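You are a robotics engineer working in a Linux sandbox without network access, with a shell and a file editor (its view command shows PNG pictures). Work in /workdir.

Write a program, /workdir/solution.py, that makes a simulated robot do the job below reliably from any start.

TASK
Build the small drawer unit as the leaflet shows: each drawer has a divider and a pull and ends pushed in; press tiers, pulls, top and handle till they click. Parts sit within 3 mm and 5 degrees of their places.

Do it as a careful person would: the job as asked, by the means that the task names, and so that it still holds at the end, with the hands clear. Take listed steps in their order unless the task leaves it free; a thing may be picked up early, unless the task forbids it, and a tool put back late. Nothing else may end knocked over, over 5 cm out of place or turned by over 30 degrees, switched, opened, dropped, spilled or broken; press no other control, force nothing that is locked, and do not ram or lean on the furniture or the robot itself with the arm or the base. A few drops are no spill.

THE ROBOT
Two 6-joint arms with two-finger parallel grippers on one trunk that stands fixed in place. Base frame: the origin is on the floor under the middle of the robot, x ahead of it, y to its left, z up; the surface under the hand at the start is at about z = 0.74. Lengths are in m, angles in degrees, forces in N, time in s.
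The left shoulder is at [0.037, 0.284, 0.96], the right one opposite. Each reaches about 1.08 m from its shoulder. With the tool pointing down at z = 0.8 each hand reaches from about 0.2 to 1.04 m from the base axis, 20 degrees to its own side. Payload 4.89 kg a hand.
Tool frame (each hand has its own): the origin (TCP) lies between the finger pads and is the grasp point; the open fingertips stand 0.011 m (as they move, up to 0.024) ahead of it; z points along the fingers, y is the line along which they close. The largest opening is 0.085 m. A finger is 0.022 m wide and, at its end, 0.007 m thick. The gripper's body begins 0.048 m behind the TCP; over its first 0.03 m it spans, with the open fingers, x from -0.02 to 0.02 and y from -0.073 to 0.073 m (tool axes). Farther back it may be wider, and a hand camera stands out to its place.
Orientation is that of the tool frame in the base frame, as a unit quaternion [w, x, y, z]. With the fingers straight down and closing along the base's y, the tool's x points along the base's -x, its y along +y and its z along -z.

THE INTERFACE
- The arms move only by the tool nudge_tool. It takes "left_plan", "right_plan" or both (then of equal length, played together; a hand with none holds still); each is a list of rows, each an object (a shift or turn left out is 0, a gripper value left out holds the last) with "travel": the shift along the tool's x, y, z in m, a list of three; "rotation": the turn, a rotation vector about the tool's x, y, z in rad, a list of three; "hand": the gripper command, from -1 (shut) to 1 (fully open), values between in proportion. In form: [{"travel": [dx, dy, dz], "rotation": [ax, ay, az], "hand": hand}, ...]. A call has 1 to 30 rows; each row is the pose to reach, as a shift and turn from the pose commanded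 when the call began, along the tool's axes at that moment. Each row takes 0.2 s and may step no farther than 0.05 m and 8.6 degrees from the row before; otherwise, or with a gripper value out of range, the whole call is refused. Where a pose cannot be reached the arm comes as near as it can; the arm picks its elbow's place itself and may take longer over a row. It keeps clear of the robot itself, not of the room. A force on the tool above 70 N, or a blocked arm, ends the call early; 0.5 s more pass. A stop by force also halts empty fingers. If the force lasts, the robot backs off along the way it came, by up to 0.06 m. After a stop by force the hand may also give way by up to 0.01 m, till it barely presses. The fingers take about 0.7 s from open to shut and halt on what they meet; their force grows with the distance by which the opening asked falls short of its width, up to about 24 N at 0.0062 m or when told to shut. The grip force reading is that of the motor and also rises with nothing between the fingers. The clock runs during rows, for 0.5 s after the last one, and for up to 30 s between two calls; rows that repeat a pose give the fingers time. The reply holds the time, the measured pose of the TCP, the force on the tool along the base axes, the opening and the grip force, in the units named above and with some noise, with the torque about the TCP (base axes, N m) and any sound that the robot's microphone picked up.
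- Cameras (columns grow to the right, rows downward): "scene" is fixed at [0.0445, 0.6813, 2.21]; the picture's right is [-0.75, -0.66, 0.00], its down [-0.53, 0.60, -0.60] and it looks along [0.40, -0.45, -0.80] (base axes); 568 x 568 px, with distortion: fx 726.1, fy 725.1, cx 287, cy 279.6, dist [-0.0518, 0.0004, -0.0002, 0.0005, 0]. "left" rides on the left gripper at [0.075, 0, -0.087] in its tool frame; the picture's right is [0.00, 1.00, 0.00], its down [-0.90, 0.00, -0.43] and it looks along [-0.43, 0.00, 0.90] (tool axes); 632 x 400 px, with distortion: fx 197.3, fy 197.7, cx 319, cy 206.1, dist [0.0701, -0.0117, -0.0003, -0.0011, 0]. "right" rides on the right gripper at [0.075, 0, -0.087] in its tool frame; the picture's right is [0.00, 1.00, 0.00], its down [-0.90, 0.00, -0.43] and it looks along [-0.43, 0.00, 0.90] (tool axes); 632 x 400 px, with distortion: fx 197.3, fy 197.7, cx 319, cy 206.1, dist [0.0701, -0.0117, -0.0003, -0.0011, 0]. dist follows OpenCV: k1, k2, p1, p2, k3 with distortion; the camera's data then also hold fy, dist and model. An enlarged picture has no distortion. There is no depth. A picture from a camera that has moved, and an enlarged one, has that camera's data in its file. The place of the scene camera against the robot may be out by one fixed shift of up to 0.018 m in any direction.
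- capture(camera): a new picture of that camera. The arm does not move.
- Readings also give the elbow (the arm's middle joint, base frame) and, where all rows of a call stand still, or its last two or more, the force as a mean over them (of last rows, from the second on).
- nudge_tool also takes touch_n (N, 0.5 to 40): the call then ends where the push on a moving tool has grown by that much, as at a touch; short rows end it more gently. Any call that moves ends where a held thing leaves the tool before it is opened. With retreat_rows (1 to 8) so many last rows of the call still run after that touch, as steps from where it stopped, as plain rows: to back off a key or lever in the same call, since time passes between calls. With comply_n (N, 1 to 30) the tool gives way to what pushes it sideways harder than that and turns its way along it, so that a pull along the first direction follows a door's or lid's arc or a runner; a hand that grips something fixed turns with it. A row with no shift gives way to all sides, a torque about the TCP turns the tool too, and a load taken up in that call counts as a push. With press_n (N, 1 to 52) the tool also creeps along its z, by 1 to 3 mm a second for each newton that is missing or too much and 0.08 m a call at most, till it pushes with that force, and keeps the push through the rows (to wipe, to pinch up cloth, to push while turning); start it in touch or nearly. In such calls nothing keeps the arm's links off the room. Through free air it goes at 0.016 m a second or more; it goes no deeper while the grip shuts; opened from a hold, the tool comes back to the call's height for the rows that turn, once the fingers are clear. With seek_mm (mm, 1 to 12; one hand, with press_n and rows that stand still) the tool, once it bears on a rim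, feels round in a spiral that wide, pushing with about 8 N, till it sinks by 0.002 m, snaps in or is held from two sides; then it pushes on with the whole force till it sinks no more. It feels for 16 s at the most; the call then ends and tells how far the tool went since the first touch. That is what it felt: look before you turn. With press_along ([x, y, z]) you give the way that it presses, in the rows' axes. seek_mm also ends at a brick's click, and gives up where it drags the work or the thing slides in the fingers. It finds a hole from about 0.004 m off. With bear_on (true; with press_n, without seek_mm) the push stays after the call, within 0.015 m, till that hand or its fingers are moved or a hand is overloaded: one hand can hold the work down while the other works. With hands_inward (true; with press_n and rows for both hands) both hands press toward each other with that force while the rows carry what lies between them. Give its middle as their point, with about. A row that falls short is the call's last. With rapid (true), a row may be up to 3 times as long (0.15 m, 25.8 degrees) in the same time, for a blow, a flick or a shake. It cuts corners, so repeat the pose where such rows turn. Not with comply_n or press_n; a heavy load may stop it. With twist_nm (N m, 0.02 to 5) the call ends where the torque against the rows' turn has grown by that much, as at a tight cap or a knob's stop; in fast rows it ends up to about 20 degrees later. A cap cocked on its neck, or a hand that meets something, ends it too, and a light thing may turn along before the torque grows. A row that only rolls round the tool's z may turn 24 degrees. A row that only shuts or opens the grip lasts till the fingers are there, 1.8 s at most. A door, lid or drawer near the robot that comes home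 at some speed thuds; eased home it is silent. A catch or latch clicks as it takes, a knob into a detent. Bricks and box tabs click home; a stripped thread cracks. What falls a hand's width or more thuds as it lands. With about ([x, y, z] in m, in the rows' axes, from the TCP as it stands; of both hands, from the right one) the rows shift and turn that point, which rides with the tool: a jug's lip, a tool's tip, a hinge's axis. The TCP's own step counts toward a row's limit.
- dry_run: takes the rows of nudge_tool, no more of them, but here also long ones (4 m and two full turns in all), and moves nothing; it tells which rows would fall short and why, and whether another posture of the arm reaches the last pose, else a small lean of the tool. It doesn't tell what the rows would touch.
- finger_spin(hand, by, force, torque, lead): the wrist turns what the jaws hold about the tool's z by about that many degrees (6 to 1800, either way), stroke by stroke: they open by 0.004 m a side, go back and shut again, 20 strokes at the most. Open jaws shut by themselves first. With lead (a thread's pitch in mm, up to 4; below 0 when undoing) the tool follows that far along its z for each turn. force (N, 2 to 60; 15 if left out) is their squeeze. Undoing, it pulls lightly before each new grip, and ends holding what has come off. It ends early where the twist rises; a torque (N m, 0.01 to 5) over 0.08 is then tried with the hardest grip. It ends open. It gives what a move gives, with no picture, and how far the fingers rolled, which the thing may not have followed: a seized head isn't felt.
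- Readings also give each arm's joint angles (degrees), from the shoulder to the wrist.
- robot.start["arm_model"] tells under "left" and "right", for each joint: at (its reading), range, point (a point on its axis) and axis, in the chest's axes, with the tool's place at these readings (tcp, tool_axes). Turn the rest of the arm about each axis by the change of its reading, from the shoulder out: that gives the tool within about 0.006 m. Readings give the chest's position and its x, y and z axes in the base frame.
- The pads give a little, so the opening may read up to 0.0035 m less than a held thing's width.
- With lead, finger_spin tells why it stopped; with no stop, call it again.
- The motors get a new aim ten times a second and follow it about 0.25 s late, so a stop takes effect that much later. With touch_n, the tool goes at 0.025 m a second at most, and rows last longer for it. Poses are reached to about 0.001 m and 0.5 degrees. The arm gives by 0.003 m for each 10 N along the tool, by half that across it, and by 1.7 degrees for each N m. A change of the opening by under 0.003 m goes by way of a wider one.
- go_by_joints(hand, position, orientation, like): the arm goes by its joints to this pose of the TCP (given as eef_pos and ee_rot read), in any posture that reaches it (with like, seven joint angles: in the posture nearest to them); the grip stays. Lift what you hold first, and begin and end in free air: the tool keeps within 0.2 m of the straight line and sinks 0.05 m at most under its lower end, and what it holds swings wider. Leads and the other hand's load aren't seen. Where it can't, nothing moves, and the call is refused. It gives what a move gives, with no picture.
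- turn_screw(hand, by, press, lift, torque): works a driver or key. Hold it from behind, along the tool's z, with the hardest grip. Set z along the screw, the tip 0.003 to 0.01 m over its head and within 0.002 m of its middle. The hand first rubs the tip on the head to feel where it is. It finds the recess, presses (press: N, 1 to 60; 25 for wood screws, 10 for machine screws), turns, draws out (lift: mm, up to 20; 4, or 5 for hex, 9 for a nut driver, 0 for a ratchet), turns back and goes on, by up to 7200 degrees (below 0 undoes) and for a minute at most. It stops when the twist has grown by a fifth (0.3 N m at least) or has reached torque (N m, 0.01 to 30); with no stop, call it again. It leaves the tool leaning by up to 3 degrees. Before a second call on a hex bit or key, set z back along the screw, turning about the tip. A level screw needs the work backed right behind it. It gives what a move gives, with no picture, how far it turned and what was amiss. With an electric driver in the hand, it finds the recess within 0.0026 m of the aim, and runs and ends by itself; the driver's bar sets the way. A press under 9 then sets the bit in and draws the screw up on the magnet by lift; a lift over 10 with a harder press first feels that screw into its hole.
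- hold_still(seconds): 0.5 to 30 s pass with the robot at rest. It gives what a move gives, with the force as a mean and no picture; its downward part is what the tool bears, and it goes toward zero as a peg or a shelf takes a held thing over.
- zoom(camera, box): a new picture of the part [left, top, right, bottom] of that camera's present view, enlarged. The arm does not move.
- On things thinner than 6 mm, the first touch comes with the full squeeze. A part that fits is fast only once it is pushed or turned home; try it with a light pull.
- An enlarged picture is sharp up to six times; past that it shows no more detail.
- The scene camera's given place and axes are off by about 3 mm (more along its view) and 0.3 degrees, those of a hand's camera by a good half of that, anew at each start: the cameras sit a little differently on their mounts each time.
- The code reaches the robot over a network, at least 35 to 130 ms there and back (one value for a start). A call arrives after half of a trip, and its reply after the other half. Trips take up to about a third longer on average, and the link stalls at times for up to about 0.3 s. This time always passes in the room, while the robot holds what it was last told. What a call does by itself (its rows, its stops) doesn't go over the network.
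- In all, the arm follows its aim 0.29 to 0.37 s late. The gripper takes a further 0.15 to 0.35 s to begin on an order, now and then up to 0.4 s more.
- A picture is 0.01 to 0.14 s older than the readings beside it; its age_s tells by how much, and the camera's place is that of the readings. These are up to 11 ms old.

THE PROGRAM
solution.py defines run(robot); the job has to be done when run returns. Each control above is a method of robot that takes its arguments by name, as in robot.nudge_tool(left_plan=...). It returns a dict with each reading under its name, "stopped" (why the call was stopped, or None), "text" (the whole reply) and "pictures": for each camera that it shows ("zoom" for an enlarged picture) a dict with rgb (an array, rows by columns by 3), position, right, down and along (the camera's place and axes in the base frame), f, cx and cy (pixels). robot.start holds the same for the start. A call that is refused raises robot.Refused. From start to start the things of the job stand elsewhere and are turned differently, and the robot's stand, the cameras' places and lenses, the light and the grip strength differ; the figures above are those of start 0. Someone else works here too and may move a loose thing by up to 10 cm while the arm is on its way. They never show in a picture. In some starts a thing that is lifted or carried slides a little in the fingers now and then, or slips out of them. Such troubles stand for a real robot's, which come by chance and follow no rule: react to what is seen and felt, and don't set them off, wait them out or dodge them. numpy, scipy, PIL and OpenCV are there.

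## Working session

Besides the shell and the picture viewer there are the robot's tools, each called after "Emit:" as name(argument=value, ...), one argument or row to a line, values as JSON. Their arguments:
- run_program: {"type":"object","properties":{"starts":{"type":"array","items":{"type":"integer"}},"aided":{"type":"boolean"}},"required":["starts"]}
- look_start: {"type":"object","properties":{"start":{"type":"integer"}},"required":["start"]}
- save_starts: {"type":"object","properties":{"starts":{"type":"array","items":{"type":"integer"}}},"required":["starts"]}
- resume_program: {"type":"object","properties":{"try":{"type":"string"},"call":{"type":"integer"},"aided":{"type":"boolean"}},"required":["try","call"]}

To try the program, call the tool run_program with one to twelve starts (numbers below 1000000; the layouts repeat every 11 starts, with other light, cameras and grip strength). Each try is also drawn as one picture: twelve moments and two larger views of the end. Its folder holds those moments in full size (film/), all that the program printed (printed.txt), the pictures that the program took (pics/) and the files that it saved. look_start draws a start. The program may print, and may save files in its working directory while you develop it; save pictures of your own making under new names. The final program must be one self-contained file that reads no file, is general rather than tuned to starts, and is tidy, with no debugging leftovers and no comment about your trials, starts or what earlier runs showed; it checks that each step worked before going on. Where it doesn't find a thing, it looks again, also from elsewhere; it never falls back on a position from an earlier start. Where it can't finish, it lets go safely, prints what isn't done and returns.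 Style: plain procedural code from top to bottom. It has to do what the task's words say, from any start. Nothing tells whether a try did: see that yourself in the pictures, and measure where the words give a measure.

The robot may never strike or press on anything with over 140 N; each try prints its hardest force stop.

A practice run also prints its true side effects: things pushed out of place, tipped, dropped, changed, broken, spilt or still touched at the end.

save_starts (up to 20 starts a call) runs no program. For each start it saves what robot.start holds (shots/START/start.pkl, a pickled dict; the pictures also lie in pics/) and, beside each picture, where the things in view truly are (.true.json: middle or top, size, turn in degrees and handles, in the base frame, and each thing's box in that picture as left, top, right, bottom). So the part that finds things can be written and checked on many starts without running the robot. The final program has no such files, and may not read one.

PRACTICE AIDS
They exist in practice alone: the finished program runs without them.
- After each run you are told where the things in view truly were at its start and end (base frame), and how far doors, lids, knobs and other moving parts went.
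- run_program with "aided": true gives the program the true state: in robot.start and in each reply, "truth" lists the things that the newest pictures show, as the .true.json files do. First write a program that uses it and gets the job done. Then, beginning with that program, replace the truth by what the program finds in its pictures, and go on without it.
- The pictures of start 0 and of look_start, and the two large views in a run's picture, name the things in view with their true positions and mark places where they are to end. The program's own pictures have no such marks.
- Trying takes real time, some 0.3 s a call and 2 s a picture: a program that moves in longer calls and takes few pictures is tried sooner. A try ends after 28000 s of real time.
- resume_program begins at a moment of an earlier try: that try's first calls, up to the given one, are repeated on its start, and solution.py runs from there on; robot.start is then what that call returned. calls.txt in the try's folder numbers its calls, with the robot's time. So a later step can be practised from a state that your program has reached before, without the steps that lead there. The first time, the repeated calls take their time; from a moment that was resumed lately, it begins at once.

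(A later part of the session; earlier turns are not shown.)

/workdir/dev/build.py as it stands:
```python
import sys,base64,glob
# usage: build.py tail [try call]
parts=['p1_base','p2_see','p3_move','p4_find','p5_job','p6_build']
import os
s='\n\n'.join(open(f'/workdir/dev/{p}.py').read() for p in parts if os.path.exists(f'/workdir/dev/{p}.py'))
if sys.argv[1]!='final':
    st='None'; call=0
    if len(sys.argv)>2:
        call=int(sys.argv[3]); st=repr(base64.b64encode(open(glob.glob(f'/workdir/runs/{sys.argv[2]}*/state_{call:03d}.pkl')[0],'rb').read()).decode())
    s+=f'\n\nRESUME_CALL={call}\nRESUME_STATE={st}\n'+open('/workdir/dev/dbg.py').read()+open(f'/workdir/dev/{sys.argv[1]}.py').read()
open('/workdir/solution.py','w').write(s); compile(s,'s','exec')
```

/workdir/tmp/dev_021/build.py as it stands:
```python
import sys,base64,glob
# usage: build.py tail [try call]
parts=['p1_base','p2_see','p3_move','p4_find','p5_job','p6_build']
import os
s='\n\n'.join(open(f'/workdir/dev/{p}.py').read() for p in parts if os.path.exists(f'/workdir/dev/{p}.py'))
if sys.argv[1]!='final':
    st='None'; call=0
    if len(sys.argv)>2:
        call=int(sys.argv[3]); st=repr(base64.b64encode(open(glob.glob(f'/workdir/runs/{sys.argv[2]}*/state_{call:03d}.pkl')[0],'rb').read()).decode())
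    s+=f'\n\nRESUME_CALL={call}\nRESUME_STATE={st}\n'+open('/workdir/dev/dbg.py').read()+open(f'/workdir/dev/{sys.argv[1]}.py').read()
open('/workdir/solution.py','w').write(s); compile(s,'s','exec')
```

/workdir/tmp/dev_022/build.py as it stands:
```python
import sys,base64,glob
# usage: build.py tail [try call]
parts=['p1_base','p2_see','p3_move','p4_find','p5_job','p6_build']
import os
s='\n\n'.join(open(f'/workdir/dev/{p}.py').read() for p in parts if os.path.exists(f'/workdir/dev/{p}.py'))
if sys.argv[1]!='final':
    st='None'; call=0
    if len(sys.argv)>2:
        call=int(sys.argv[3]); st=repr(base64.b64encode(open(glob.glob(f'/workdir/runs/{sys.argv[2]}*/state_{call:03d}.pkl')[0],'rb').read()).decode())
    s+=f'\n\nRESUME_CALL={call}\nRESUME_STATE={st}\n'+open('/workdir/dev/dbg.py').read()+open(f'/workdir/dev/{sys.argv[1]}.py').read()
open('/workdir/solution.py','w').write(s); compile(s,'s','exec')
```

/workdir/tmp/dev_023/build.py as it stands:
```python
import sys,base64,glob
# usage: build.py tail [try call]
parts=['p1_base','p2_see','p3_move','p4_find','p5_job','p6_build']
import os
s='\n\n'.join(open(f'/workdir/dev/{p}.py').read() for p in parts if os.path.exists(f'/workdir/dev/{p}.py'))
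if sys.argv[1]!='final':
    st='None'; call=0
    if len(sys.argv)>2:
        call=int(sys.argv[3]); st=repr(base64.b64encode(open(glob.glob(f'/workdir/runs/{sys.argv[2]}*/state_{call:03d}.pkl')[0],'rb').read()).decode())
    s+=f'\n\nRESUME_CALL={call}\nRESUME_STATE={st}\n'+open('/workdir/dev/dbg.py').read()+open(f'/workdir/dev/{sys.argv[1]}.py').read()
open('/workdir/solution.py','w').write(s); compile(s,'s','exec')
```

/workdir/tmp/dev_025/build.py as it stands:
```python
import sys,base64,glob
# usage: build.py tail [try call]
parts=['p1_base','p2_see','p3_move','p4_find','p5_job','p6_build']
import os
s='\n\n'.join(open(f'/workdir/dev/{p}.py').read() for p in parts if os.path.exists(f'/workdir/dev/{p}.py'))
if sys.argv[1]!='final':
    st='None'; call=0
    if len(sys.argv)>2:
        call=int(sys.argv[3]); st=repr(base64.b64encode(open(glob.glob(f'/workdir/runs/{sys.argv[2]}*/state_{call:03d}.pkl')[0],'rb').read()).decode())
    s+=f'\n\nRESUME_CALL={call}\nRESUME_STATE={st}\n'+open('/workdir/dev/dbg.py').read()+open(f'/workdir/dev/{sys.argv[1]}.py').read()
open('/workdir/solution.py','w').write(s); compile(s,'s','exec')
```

Emit:
run_program(
  starts=[40,46,49,43,39,51,52,53],
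  aided=true,
)

```text
start 40: the program ran to its end; ended at 658 s after 305 calls; force stops 0; side effects: none; picture: runs/030_start40/film.png
truly, at the start (base frame, m): grey tier middle [0.868, -0.141, 0.765], turned -90.0 degrees; frosted drawer middle [0.702, -0.116, 0.758], turned 92.0 degrees; drawer divider middle [0.866, 0.197, 0.761], turned -75.0 degrees; frosted drawer middle [0.699, -0.423, 0.758], turned -100.0 degrees; drawer divider middle [0.9, 0.206, 0.761], turned -75.0 degrees; frosted drawer middle [0.872, -0.3, 0.758], turned 84.0 degrees; drawer divider middle [0.934, 0.215, 0.761], turned -75.0 degrees; purple tier middle [0.709, 0.198, 0.765], turned -94.0 degrees; yellow tier middle [0.728, 0.04, 0.765], turned -86.0 degrees; top tray middle [0.908, 0.035, 0.748], turned 32.0 degrees; carry handle middle [0.969, 0.225, 0.767], turned -75.0 degrees; drawer pull middle [0.921, -0.388, 0.749], turned -170.0 degrees; drawer pull middle [0.715, -0.331, 0.749], turned -167.0 degrees; drawer pull middle [1.001, -0.216, 0.749], turned -104.0 degrees; boxwood sprig middle [0.667, 0.387, 0.771], turned -90.0 degrees; boxwood sprig middle [0.721, 0.387, 0.771], turned -90.0 degrees
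truly, at the end (base frame, m): grey tier middle [0.756, 0.01, 0.765], turned -89.0 degrees; frosted drawer middle [0.754, 0.01, 0.805], turned -89.0 degrees; drawer divider middle [0.766, 0.01, 0.761], turned -90.0 degrees; frosted drawer middle [0.754, 0.01, 0.761], turned -90.0 degrees; drawer divider middle [0.766, 0.01, 0.805], turned -89.0 degrees; frosted drawer middle [0.755, 0.01, 0.849], turned -89.0 degrees; drawer divider middle [0.767, 0.01, 0.849], turned -89.0 degrees; purple tier middle [0.756, 0.01, 0.809], turned -89.0 degrees; yellow tier middle [0.756, 0.01, 0.853], turned -89.0 degrees; top tray middle [0.756, 0.01, 0.881], turned 91.0 degrees; carry handle middle [0.756, 0.01, 0.897], turned -89.0 degrees; drawer pull middle [0.685, 0.009, 0.814], turned -89.0 degrees; drawer pull middle [0.685, 0.009, 0.77], turned -89.0 degrees; drawer pull middle [0.685, 0.009, 0.859], turned -90.0 degrees; boxwood sprig middle [0.667, 0.387, 0.771], turned -90.0 degrees; yellow grass sprig middle [0.667, 0.453, 0.771], turned -90.0 degrees
Done.

start 46: the program ran to its end; ended at 789 s after 341 calls; force stops 0; side effects: none; picture: runs/030_start46/film.png
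truly, at the start (base frame, m): grey tier middle [0.803, -0.102, 0.765], turned 172.0 degrees; frosted drawer middle [0.752, -0.294, 0.758], turned 40.0 degrees; drawer divider middle [0.868, 0.234, 0.761], turned -83.0 degrees; frosted drawer middle [0.752, -0.448, 0.758], turned -74.0 degrees; drawer divider middle [0.903, 0.238, 0.761], turned -83.0 degrees; frosted drawer middle [0.964, -0.106, 0.758], turned 113.0 degrees; drawer divider middle [0.937, 0.242, 0.761], turned -83.0 degrees; purple tier middle [0.748, 0.268, 0.765], turned -168.0 degrees; yellow tier middle [0.778, 0.097, 0.765], turned -86.0 degrees; top tray middle [0.989, 0.061, 0.748], turned -100.0 degrees; carry handle middle [0.974, 0.247, 0.767], turned -83.0 degrees; drawer pull middle [0.879, -0.226, 0.749], turned 53.0 degrees; drawer pull middle [0.96, -0.258, 0.749], turned 125.0 degrees; drawer pull middle [0.866, -0.311, 0.749], turned 149.0 degrees; boxwood sprig middle [0.717, 0.387, 0.771], turned -90.0 degrees; boxwood sprig middle [0.771, 0.387, 0.771], turned -90.0 degrees
truly, at the end (base frame, m): grey tier middle [0.798, -0.047, 0.765], turned -90.0 degrees; frosted drawer middle [0.797, -0.046, 0.805], turned -90.0 degrees; drawer divider middle [0.808, -0.046, 0.761], turned -90.0 degrees; frosted drawer middle [0.796, -0.047, 0.761], turned -90.0 degrees; drawer divider middle [0.809, -0.046, 0.805], turned -90.0 degrees; frosted drawer middle [0.797, -0.046, 0.849], turned -90.0 degrees; drawer divider middle [0.809, -0.046, 0.849], turned -90.0 degrees; purple tier middle [0.798, -0.047, 0.809], turned -90.0 degrees; yellow tier middle [0.798, -0.047, 0.853], turned -90.0 degrees; top tray middle [0.798, -0.047, 0.881], turned -90.0 degrees; carry handle middle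 [0.798, -0.047, 0.897], turned -90.0 degrees; drawer pull middle [0.727, -0.046, 0.814], turned -91.0 degrees; drawer pull middle [0.727, -0.046, 0.859], turned -90.0 degrees; drawer pull middle [0.727, -0.047, 0.77], turned -90.0 degrees; boxwood sprig middle [0.717, 0.387, 0.771], turned -90.0 degrees; yellow grass sprig middle [0.717, 0.453, 0.771], turned -90.0 degrees
Trouble: the drawer 3 is not where it was
Trouble: the right hand was stopped on its way: stopped in row 18 (right hand): the held thing left
Done.

start 49: the program ran to its end; ended at 1571 s after 572 calls; force stops 0; side effects: none; picture: runs/030_start49/film.png
truly, at the start (base frame, m): grey tier middle [0.701, -0.099, 0.765], turned -75.0 degrees; frosted drawer middle [0.689, -0.264, 0.758], turned -91.0 degrees; drawer divider middle [0.84, 0.255, 0.761], turned -109.0 degrees; frosted drawer middle [0.73, -0.409, 0.758], turned -93.0 degrees; drawer divider middle [0.874, 0.244, 0.761], turned -109.0 degrees; frosted drawer middle [0.922, -0.136, 0.758], turned -104.0 degrees; drawer divider middle [0.907, 0.232, 0.761], turned -109.0 degrees; purple tier middle [0.702, 0.262, 0.765], turned 124.0 degrees; yellow tier middle [0.711, 0.077, 0.765], turned -88.0 degrees; top tray middle [0.917, 0.053, 0.748], turned 27.0 degrees; carry handle middle [0.942, 0.22, 0.767], turned -109.0 degrees; drawer pull middle [0.857, -0.347, 0.749], turned -113.0 degrees; drawer pull middle [0.986, -0.263, 0.749], turned 68.0 degrees; drawer pull middle [0.897, -0.282, 0.749], turned -148.0 degrees; boxwood sprig middle [0.667, 0.387, 0.771], turned -90.0 degrees; boxwood sprig middle [0.721, 0.387, 0.771], turned -90.0 degrees
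truly, at the end (base frame, m): grey tier middle [0.746, -0.068, 0.765], turned -92.0 degrees; frosted drawer middle [0.744, -0.068, 0.761], turned -92.0 degrees; drawer divider middle [0.791, 0.067, 0.755], turned -99.0 degrees; frosted drawer middle [0.743, -0.068, 0.805], turned -92.0 degrees; drawer divider middle [0.755, -0.068, 0.805], turned -92.0 degrees; frosted drawer middle [0.745, -0.069, 0.849], turned -92.0 degrees; drawer divider middle [0.756, -0.069, 0.761], turned -92.0 degrees; purple tier middle [0.746, -0.068, 0.809], turned -92.0 degrees; yellow tier middle [0.746, -0.068, 0.853], turned -92.0 degrees; top tray middle [0.917, 0.053, 0.748], turned 27.0 degrees; carry handle middle [0.942, 0.221, 0.767], turned -109.0 degrees; drawer pull middle [0.674, -0.066, 0.77], turned -92.0 degrees; drawer pull middle [0.675, -0.067, 0.859], turned -92.0 degrees; drawer pull middle [0.673, -0.065, 0.814], turned -91.0 degrees; boxwood sprig middle [0.667, 0.387, 0.771], turned -90.0 degrees; yellow grass sprig middle [0.667, 0.453, 0.771], turned -90.0 degrees
Trouble: the grey tier is not where it was
Trouble: the grey tier met something above the table
Trouble: the right hand was stopped on its way: stopped in row 7 (right hand): the held thing left 
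Trouble: the left hand was stopped on its way: stopped in row 14 (left hand): the held thing left t
Trouble: no divider is to be seen
Trouble: no divider is to be seen
Trouble: no divider is to be seen
Trouble: no divider is to be seen
Trouble: no divider is to be seen
Not done: divider, top tray, handle, pushing the drawers in

start 43: the program ran to its end; ended at 749 s after 314 calls; force stops 0; side effects: none; picture: runs/030_start43/film.png
truly, at the start (base frame, m): grey tier middle [0.866, -0.099, 0.765], turned -98.0 degrees; frosted drawer middle [0.69, -0.251, 0.758], turned -84.0 degrees; drawer divider middle [0.83, 0.212, 0.761], turned -95.0 degrees; frosted drawer middle [0.745, -0.392, 0.758], turned -168.0 degrees; drawer divider middle [0.865, 0.209, 0.761], turned -95.0 degrees; frosted drawer middle [0.903, -0.292, 0.758], turned 147.0 degrees; drawer divider middle [0.9, 0.206, 0.761], turned -95.0 degrees; purple tier middle [0.7, 0.127, 0.765], turned 111.0 degrees; yellow tier middle [0.69, -0.045, 0.765], turned 83.0 degrees; top tray middle [0.873, 0.062, 0.748], turned -95.0 degrees; carry handle middle [0.937, 0.203, 0.767], turned -95.0 degrees; drawer pull middle [0.693, -0.159, 0.749], turned 168.0 degrees; drawer pull middle [0.93, -0.433, 0.749], turned 172.0 degrees; drawer pull middle [1.024, -0.471, 0.749], turned -156.0 degrees; boxwood sprig middle [0.667, 0.387, 0.771], turned -90.0 degrees; boxwood sprig middle [0.721, 0.387, 0.771], turned -90.0 degrees
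truly, at the end (base frame, m): grey tier middle [0.732, -0.045, 0.765], turned -91.0 degrees; frosted drawer middle [0.73, -0.044, 0.761], turned -91.0 degrees; drawer divider middle [0.742, -0.044, 0.761], turned -91.0 degrees; frosted drawer middle [0.731, -0.044, 0.805], turned -91.0 degrees; drawer divider middle [0.743, -0.044, 0.805], turned -91.0 degrees; frosted drawer middle [0.731, -0.044, 0.849], turned -91.0 degrees; drawer divider middle [0.743, -0.044, 0.849], turned -91.0 degrees; purple tier middle [0.732, -0.045, 0.809], turned -91.0 degrees; yellow tier middle [0.732, -0.045, 0.853], turned -91.0 degrees; top tray middle [0.732, -0.045, 0.881], turned -91.0 degrees; carry handle middle [0.732, -0.045, 0.897], turned -91.0 degrees; drawer pull middle [0.661, -0.043, 0.814], turned -90.0 degrees; drawer pull middle [0.661, -0.044, 0.77], turned -90.0 degrees; drawer pull middle [0.661, -0.043, 0.859], turned -90.0 degrees; boxwood sprig middle [0.667, 0.387, 0.771], turned -90.0 degrees; yellow grass sprig middle [0.667, 0.453, 0.771], turned -90.0 degrees
Trouble: the pull 2 could not be lifted
Done.

start 39: the program ran to its end; ended at 838 s after 348 calls; force stops 0; side effects: none; picture: runs/030_start39/film.png
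truly, at the start (base frame, m): grey tier middle [0.883, -0.127, 0.765], turned -99.0 degrees; frosted drawer middle [0.708, -0.289, 0.758], turned -81.0 degrees; drawer divider middle [0.838, 0.203, 0.761], turned -80.0 degrees; frosted drawer middle [0.851, -0.435, 0.758], turned 81.0 degrees; drawer divider middle [0.873, 0.209, 0.761], turned -80.0 degrees; frosted drawer middle [0.923, -0.285, 0.758], turned -93.0 degrees; drawer divider middle [0.907, 0.215, 0.761], turned -80.0 degrees; purple tier middle [0.715, 0.07, 0.765], turned 73.0 degrees; yellow tier middle [0.702, -0.115, 0.765], turned 61.0 degrees; top tray middle [0.953, 0.031, 0.748], turned -95.0 degrees; carry handle middle [0.944, 0.221, 0.767], turned -80.0 degrees; drawer pull middle [0.996, -0.368, 0.749], turned 169.0 degrees; drawer pull middle [0.722, -0.445, 0.749], turned -28.0 degrees; drawer pull middle [0.661, -0.384, 0.749], turned 141.0 degrees; boxwood sprig middle [0.667, 0.387, 0.771], turned -90.0 degrees; boxwood sprig middle [0.721, 0.387, 0.771], turned -90.0 degrees
truly, at the end (base frame, m): grey tier middle [0.749, 0.04, 0.765], turned -91.0 degrees; frosted drawer middle [0.748, 0.041, 0.805], turned -91.0 degrees; drawer divider middle [0.76, 0.04, 0.805], turned -91.0 degrees; frosted drawer middle [0.747, 0.041, 0.849], turned -91.0 degrees; drawer divider middle [0.759, 0.041, 0.849], turned -91.0 degrees; frosted drawer middle [0.747, 0.041, 0.761], turned -91.0 degrees; drawer divider middle [0.759, 0.04, 0.761], turned -91.0 degrees; purple tier middle [0.749, 0.04, 0.809], turned -91.0 degrees; yellow tier middle [0.749, 0.04, 0.853], turned -91.0 degrees; top tray middle [0.749, 0.04, 0.881], turned -91.0 degrees; carry handle middle [0.749, 0.04, 0.897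], turned -91.0 degrees; drawer pull middle [0.678, 0.042, 0.859], turned -90.0 degrees; drawer pull middle [0.678, 0.042, 0.814], turned -91.0 degrees; drawer pull middle [0.678, 0.042, 0.77], turned -90.0 degrees; boxwood sprig middle [0.667, 0.387, 0.771], turned -90.0 degrees; yellow grass sprig middle [0.667, 0.453, 0.771], turned -90.0 degrees
Trouble: the purple tier could not be lifted
Trouble: the pull 3 could not be lifted
Done.

start 51: the program ran to its end; ended at 855 s after 357 calls; force stops 0; side effects: none; picture: runs/030_start51/film.png
truly, at the start (base frame, m): grey tier middle [0.867, -0.141, 0.765], turned -90.0 degrees; frosted drawer middle [0.702, -0.116, 0.758], turned 92.0 degrees; drawer divider middle [0.866, 0.196, 0.761], turned -75.0 degrees; frosted drawer middle [0.699, -0.423, 0.758], turned -100.0 degrees; drawer divider middle [0.9, 0.205, 0.761], turned -75.0 degrees; frosted drawer middle [0.872, -0.3, 0.758], turned 84.0 degrees; drawer divider middle [0.934, 0.215, 0.761], turned -75.0 degrees; purple tier middle [0.709, 0.197, 0.765], turned -94.0 degrees; yellow tier middle [0.728, 0.04, 0.765], turned -86.0 degrees; top tray middle [0.908, 0.035, 0.748], turned 32.0 degrees; carry handle middle [0.969, 0.224, 0.767], turned -75.0 degrees; drawer pull middle [0.921, -0.389, 0.749], turned -170.0 degrees; drawer pull middle [0.715, -0.331, 0.749], turned -167.0 degrees; drawer pull middle [1.001, -0.217, 0.749], turned -104.0 degrees; boxwood sprig middle [0.667, 0.387, 0.771], turned -90.0 degrees; boxwood sprig middle [0.721, 0.387, 0.771], turned -90.0 degrees
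truly, at the end (base frame, m): grey tier middle [0.744, 0.007, 0.765], turned -90.0 degrees; frosted drawer middle [0.743, 0.007, 0.805], turned -90.0 degrees; drawer divider middle [0.755, 0.007, 0.805], turned -90.0 degrees; frosted drawer middle [0.743, 0.006, 0.761], turned -89.0 degrees; drawer divider middle [0.755, 0.007, 0.761], turned -89.0 degrees; frosted drawer middle [0.743, 0.006, 0.849], turned -90.0 degrees; drawer divider middle [0.755, 0.006, 0.849], turned -90.0 degrees; purple tier middle [0.744, 0.007, 0.809], turned -90.0 degrees; yellow tier middle [0.744, 0.007, 0.853], turned -90.0 degrees; top tray middle [0.744, 0.007, 0.881], turned 90.0 degrees; carry handle middle [0.744, 0.007, 0.897], turned -90.0 degrees; drawer pull middle [0.673, 0.007, 0.814], turned -89.0 degrees; drawer pull middle [0.673, 0.006, 0.77], turned -90.0 degrees; drawer pull middle [0.673, 0.006, 0.859], turned -90.0 degrees; boxwood sprig middle [0.667, 0.387, 0.771], turned -90.0 degrees; yellow grass sprig middle [0.667, 0.453, 0.771], turned -90.0 degrees
Trouble: the yellow tier is not where it was
Trouble: the right hand was stopped on its way: stopped in row 10 (right hand): the held thing left
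Trouble: the drawer 3 could not be lifted
Done.

start 52: the program ran to its end; ended at 771 s after 344 calls; force stops 0; side effects: none; picture: runs/030_start52/film.png
truly, at the start (base frame, m): grey tier middle [0.896, -0.17, 0.765], turned -91.0 degrees; frosted drawer middle [0.737, -0.243, 0.758], turned 80.0 degrees; drawer divider middle [0.865, 0.135, 0.761], turned -99.0 degrees; frosted drawer middle [0.713, -0.485, 0.758], turned 174.0 degrees; drawer divider middle [0.9, 0.13, 0.761], turned -99.0 degrees; frosted drawer middle [0.952, -0.324, 0.758], turned 8.0 degrees; drawer divider middle [0.934, 0.124, 0.761], turned -99.0 degrees; purple tier middle [0.742, 0.206, 0.765], turned 113.0 degrees; yellow tier middle [0.754, -0.026, 0.765], turned 80.0 degrees; top tray middle [1.015, -0.015, 0.748], turned -5.0 degrees; carry handle middle [0.971, 0.119, 0.767], turned -99.0 degrees; drawer pull middle [0.875, -0.47, 0.749], turned 69.0 degrees; drawer pull middle [0.886, -0.524, 0.749], turned -125.0 degrees; drawer pull middle [0.85, -0.368, 0.749], turned 53.0 degrees; boxwood sprig middle [0.717, 0.337, 0.771], turned -90.0 degrees; boxwood sprig middle [0.771, 0.337, 0.771], turned -90.0 degrees
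truly, at the end (base frame, m): grey tier middle [0.801, -0.004, 0.765], turned -91.0 degrees; frosted drawer middle [0.8, -0.003, 0.805], turned -91.0 degrees; drawer divider middle [0.812, -0.003, 0.761], turned -91.0 degrees; frosted drawer middle [0.8, -0.003, 0.761], turned -91.0 degrees; drawer divider middle [0.812, -0.003, 0.805], turned -91.0 degrees; frosted drawer middle [0.8, -0.004, 0.849], turned -91.0 degrees; drawer divider middle [0.812, -0.004, 0.849], turned -91.0 degrees; purple tier middle [0.801, -0.004, 0.809], turned -91.0 degrees; yellow tier middle [0.801, -0.004, 0.853], turned -91.0 degrees; top tray middle [0.801, -0.004, 0.881], turned 89.0 degrees; carry handle middle [0.801, -0.004, 0.897], turned -91.0 degrees; drawer pull middle [0.73, -0.002, 0.814], turned -91.0 degrees; drawer pull middle [0.73, -0.002, 0.77], turned -91.0 degrees; drawer pull middle [0.73, -0.003, 0.859], turned -91.0 degrees; yellow grass sprig middle [0.717, 0.403, 0.771], turned -90.0 degrees; boxwood sprig middle [0.717, 0.337, 0.771], turned -90.0 degrees
Trouble: the pull 3 is not where it was
Trouble: the drawer 3 has been moved
Done.

start 53: the program ran to its end; ended at 663 s after 292 calls; force stops 0; side effects: none; picture: runs/030_start53/film.png
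truly, at the start (base frame, m): grey tier middle [0.873, -0.124, 0.765], turned -85.0 degrees; frosted drawer middle [0.668, -0.256, 0.758], turned 174.0 degrees; drawer divider middle [0.81, 0.227, 0.761], turned -79.0 degrees; frosted drawer middle [0.775, -0.413, 0.758], turned -114.0 degrees; drawer divider middle [0.844, 0.233, 0.761], turned -79.0 degrees; frosted drawer middle [0.947, -0.266, 0.758], turned -93.0 degrees; drawer divider middle [0.879, 0.24, 0.761], turned -79.0 degrees; purple tier middle [0.678, 0.179, 0.765], turned 26.0 degrees; yellow tier middle [0.688, -0.097, 0.765], turned 4.0 degrees; top tray middle [0.867, 0.05, 0.748], turned -151.0 degrees; carry handle middle [0.924, 0.238, 0.776], turned -100.0 degrees; drawer pull middle [1.123, -0.372, 0.749], turned 34.0 degrees; drawer pull middle [0.972, -0.399, 0.749], turned 47.0 degrees; drawer pull middle [0.844, -0.3, 0.749], turned -72.0 degrees; boxwood sprig middle [0.667, 0.387, 0.771], turned -90.0 degrees; boxwood sprig middle [0.721, 0.387, 0.771], turned -90.0 degrees
truly, at the end (base frame, m): grey tier middle [0.737, -0.044, 0.765], turned -91.0 degrees; frosted drawer middle [0.736, -0.044, 0.849], turned -91.0 degrees; drawer divider middle [0.748, -0.044, 0.849], turned -91.0 degrees; frosted drawer middle [0.736, -0.044, 0.805], turned -91.0 degrees; drawer divider middle [0.748, -0.044, 0.805], turned -91.0 degrees; frosted drawer middle [0.736, -0.044, 0.761], turned -90.0 degrees; drawer divider middle [0.748, -0.043, 0.761], turned -90.0 degrees; purple tier middle [0.737, -0.044, 0.809], turned -91.0 degrees; yellow tier middle [0.737, -0.044, 0.853], turned -91.0 degrees; top tray middle [0.737, -0.044, 0.881], turned -91.0 degrees; carry handle middle [0.737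, -0.044, 0.897], turned -91.0 degrees; drawer pull middle [0.666, -0.043, 0.859], turned -90.0 degrees; drawer pull middle [0.666, -0.044, 0.814], turned -91.0 degrees; drawer pull middle [0.666, -0.043, 0.77], turned -90.0 degrees; boxwood sprig middle [0.667, 0.387, 0.771], turned -90.0 degrees; yellow grass sprig middle [0.667, 0.453, 0.771], turned -90.0 degrees
Done.
```

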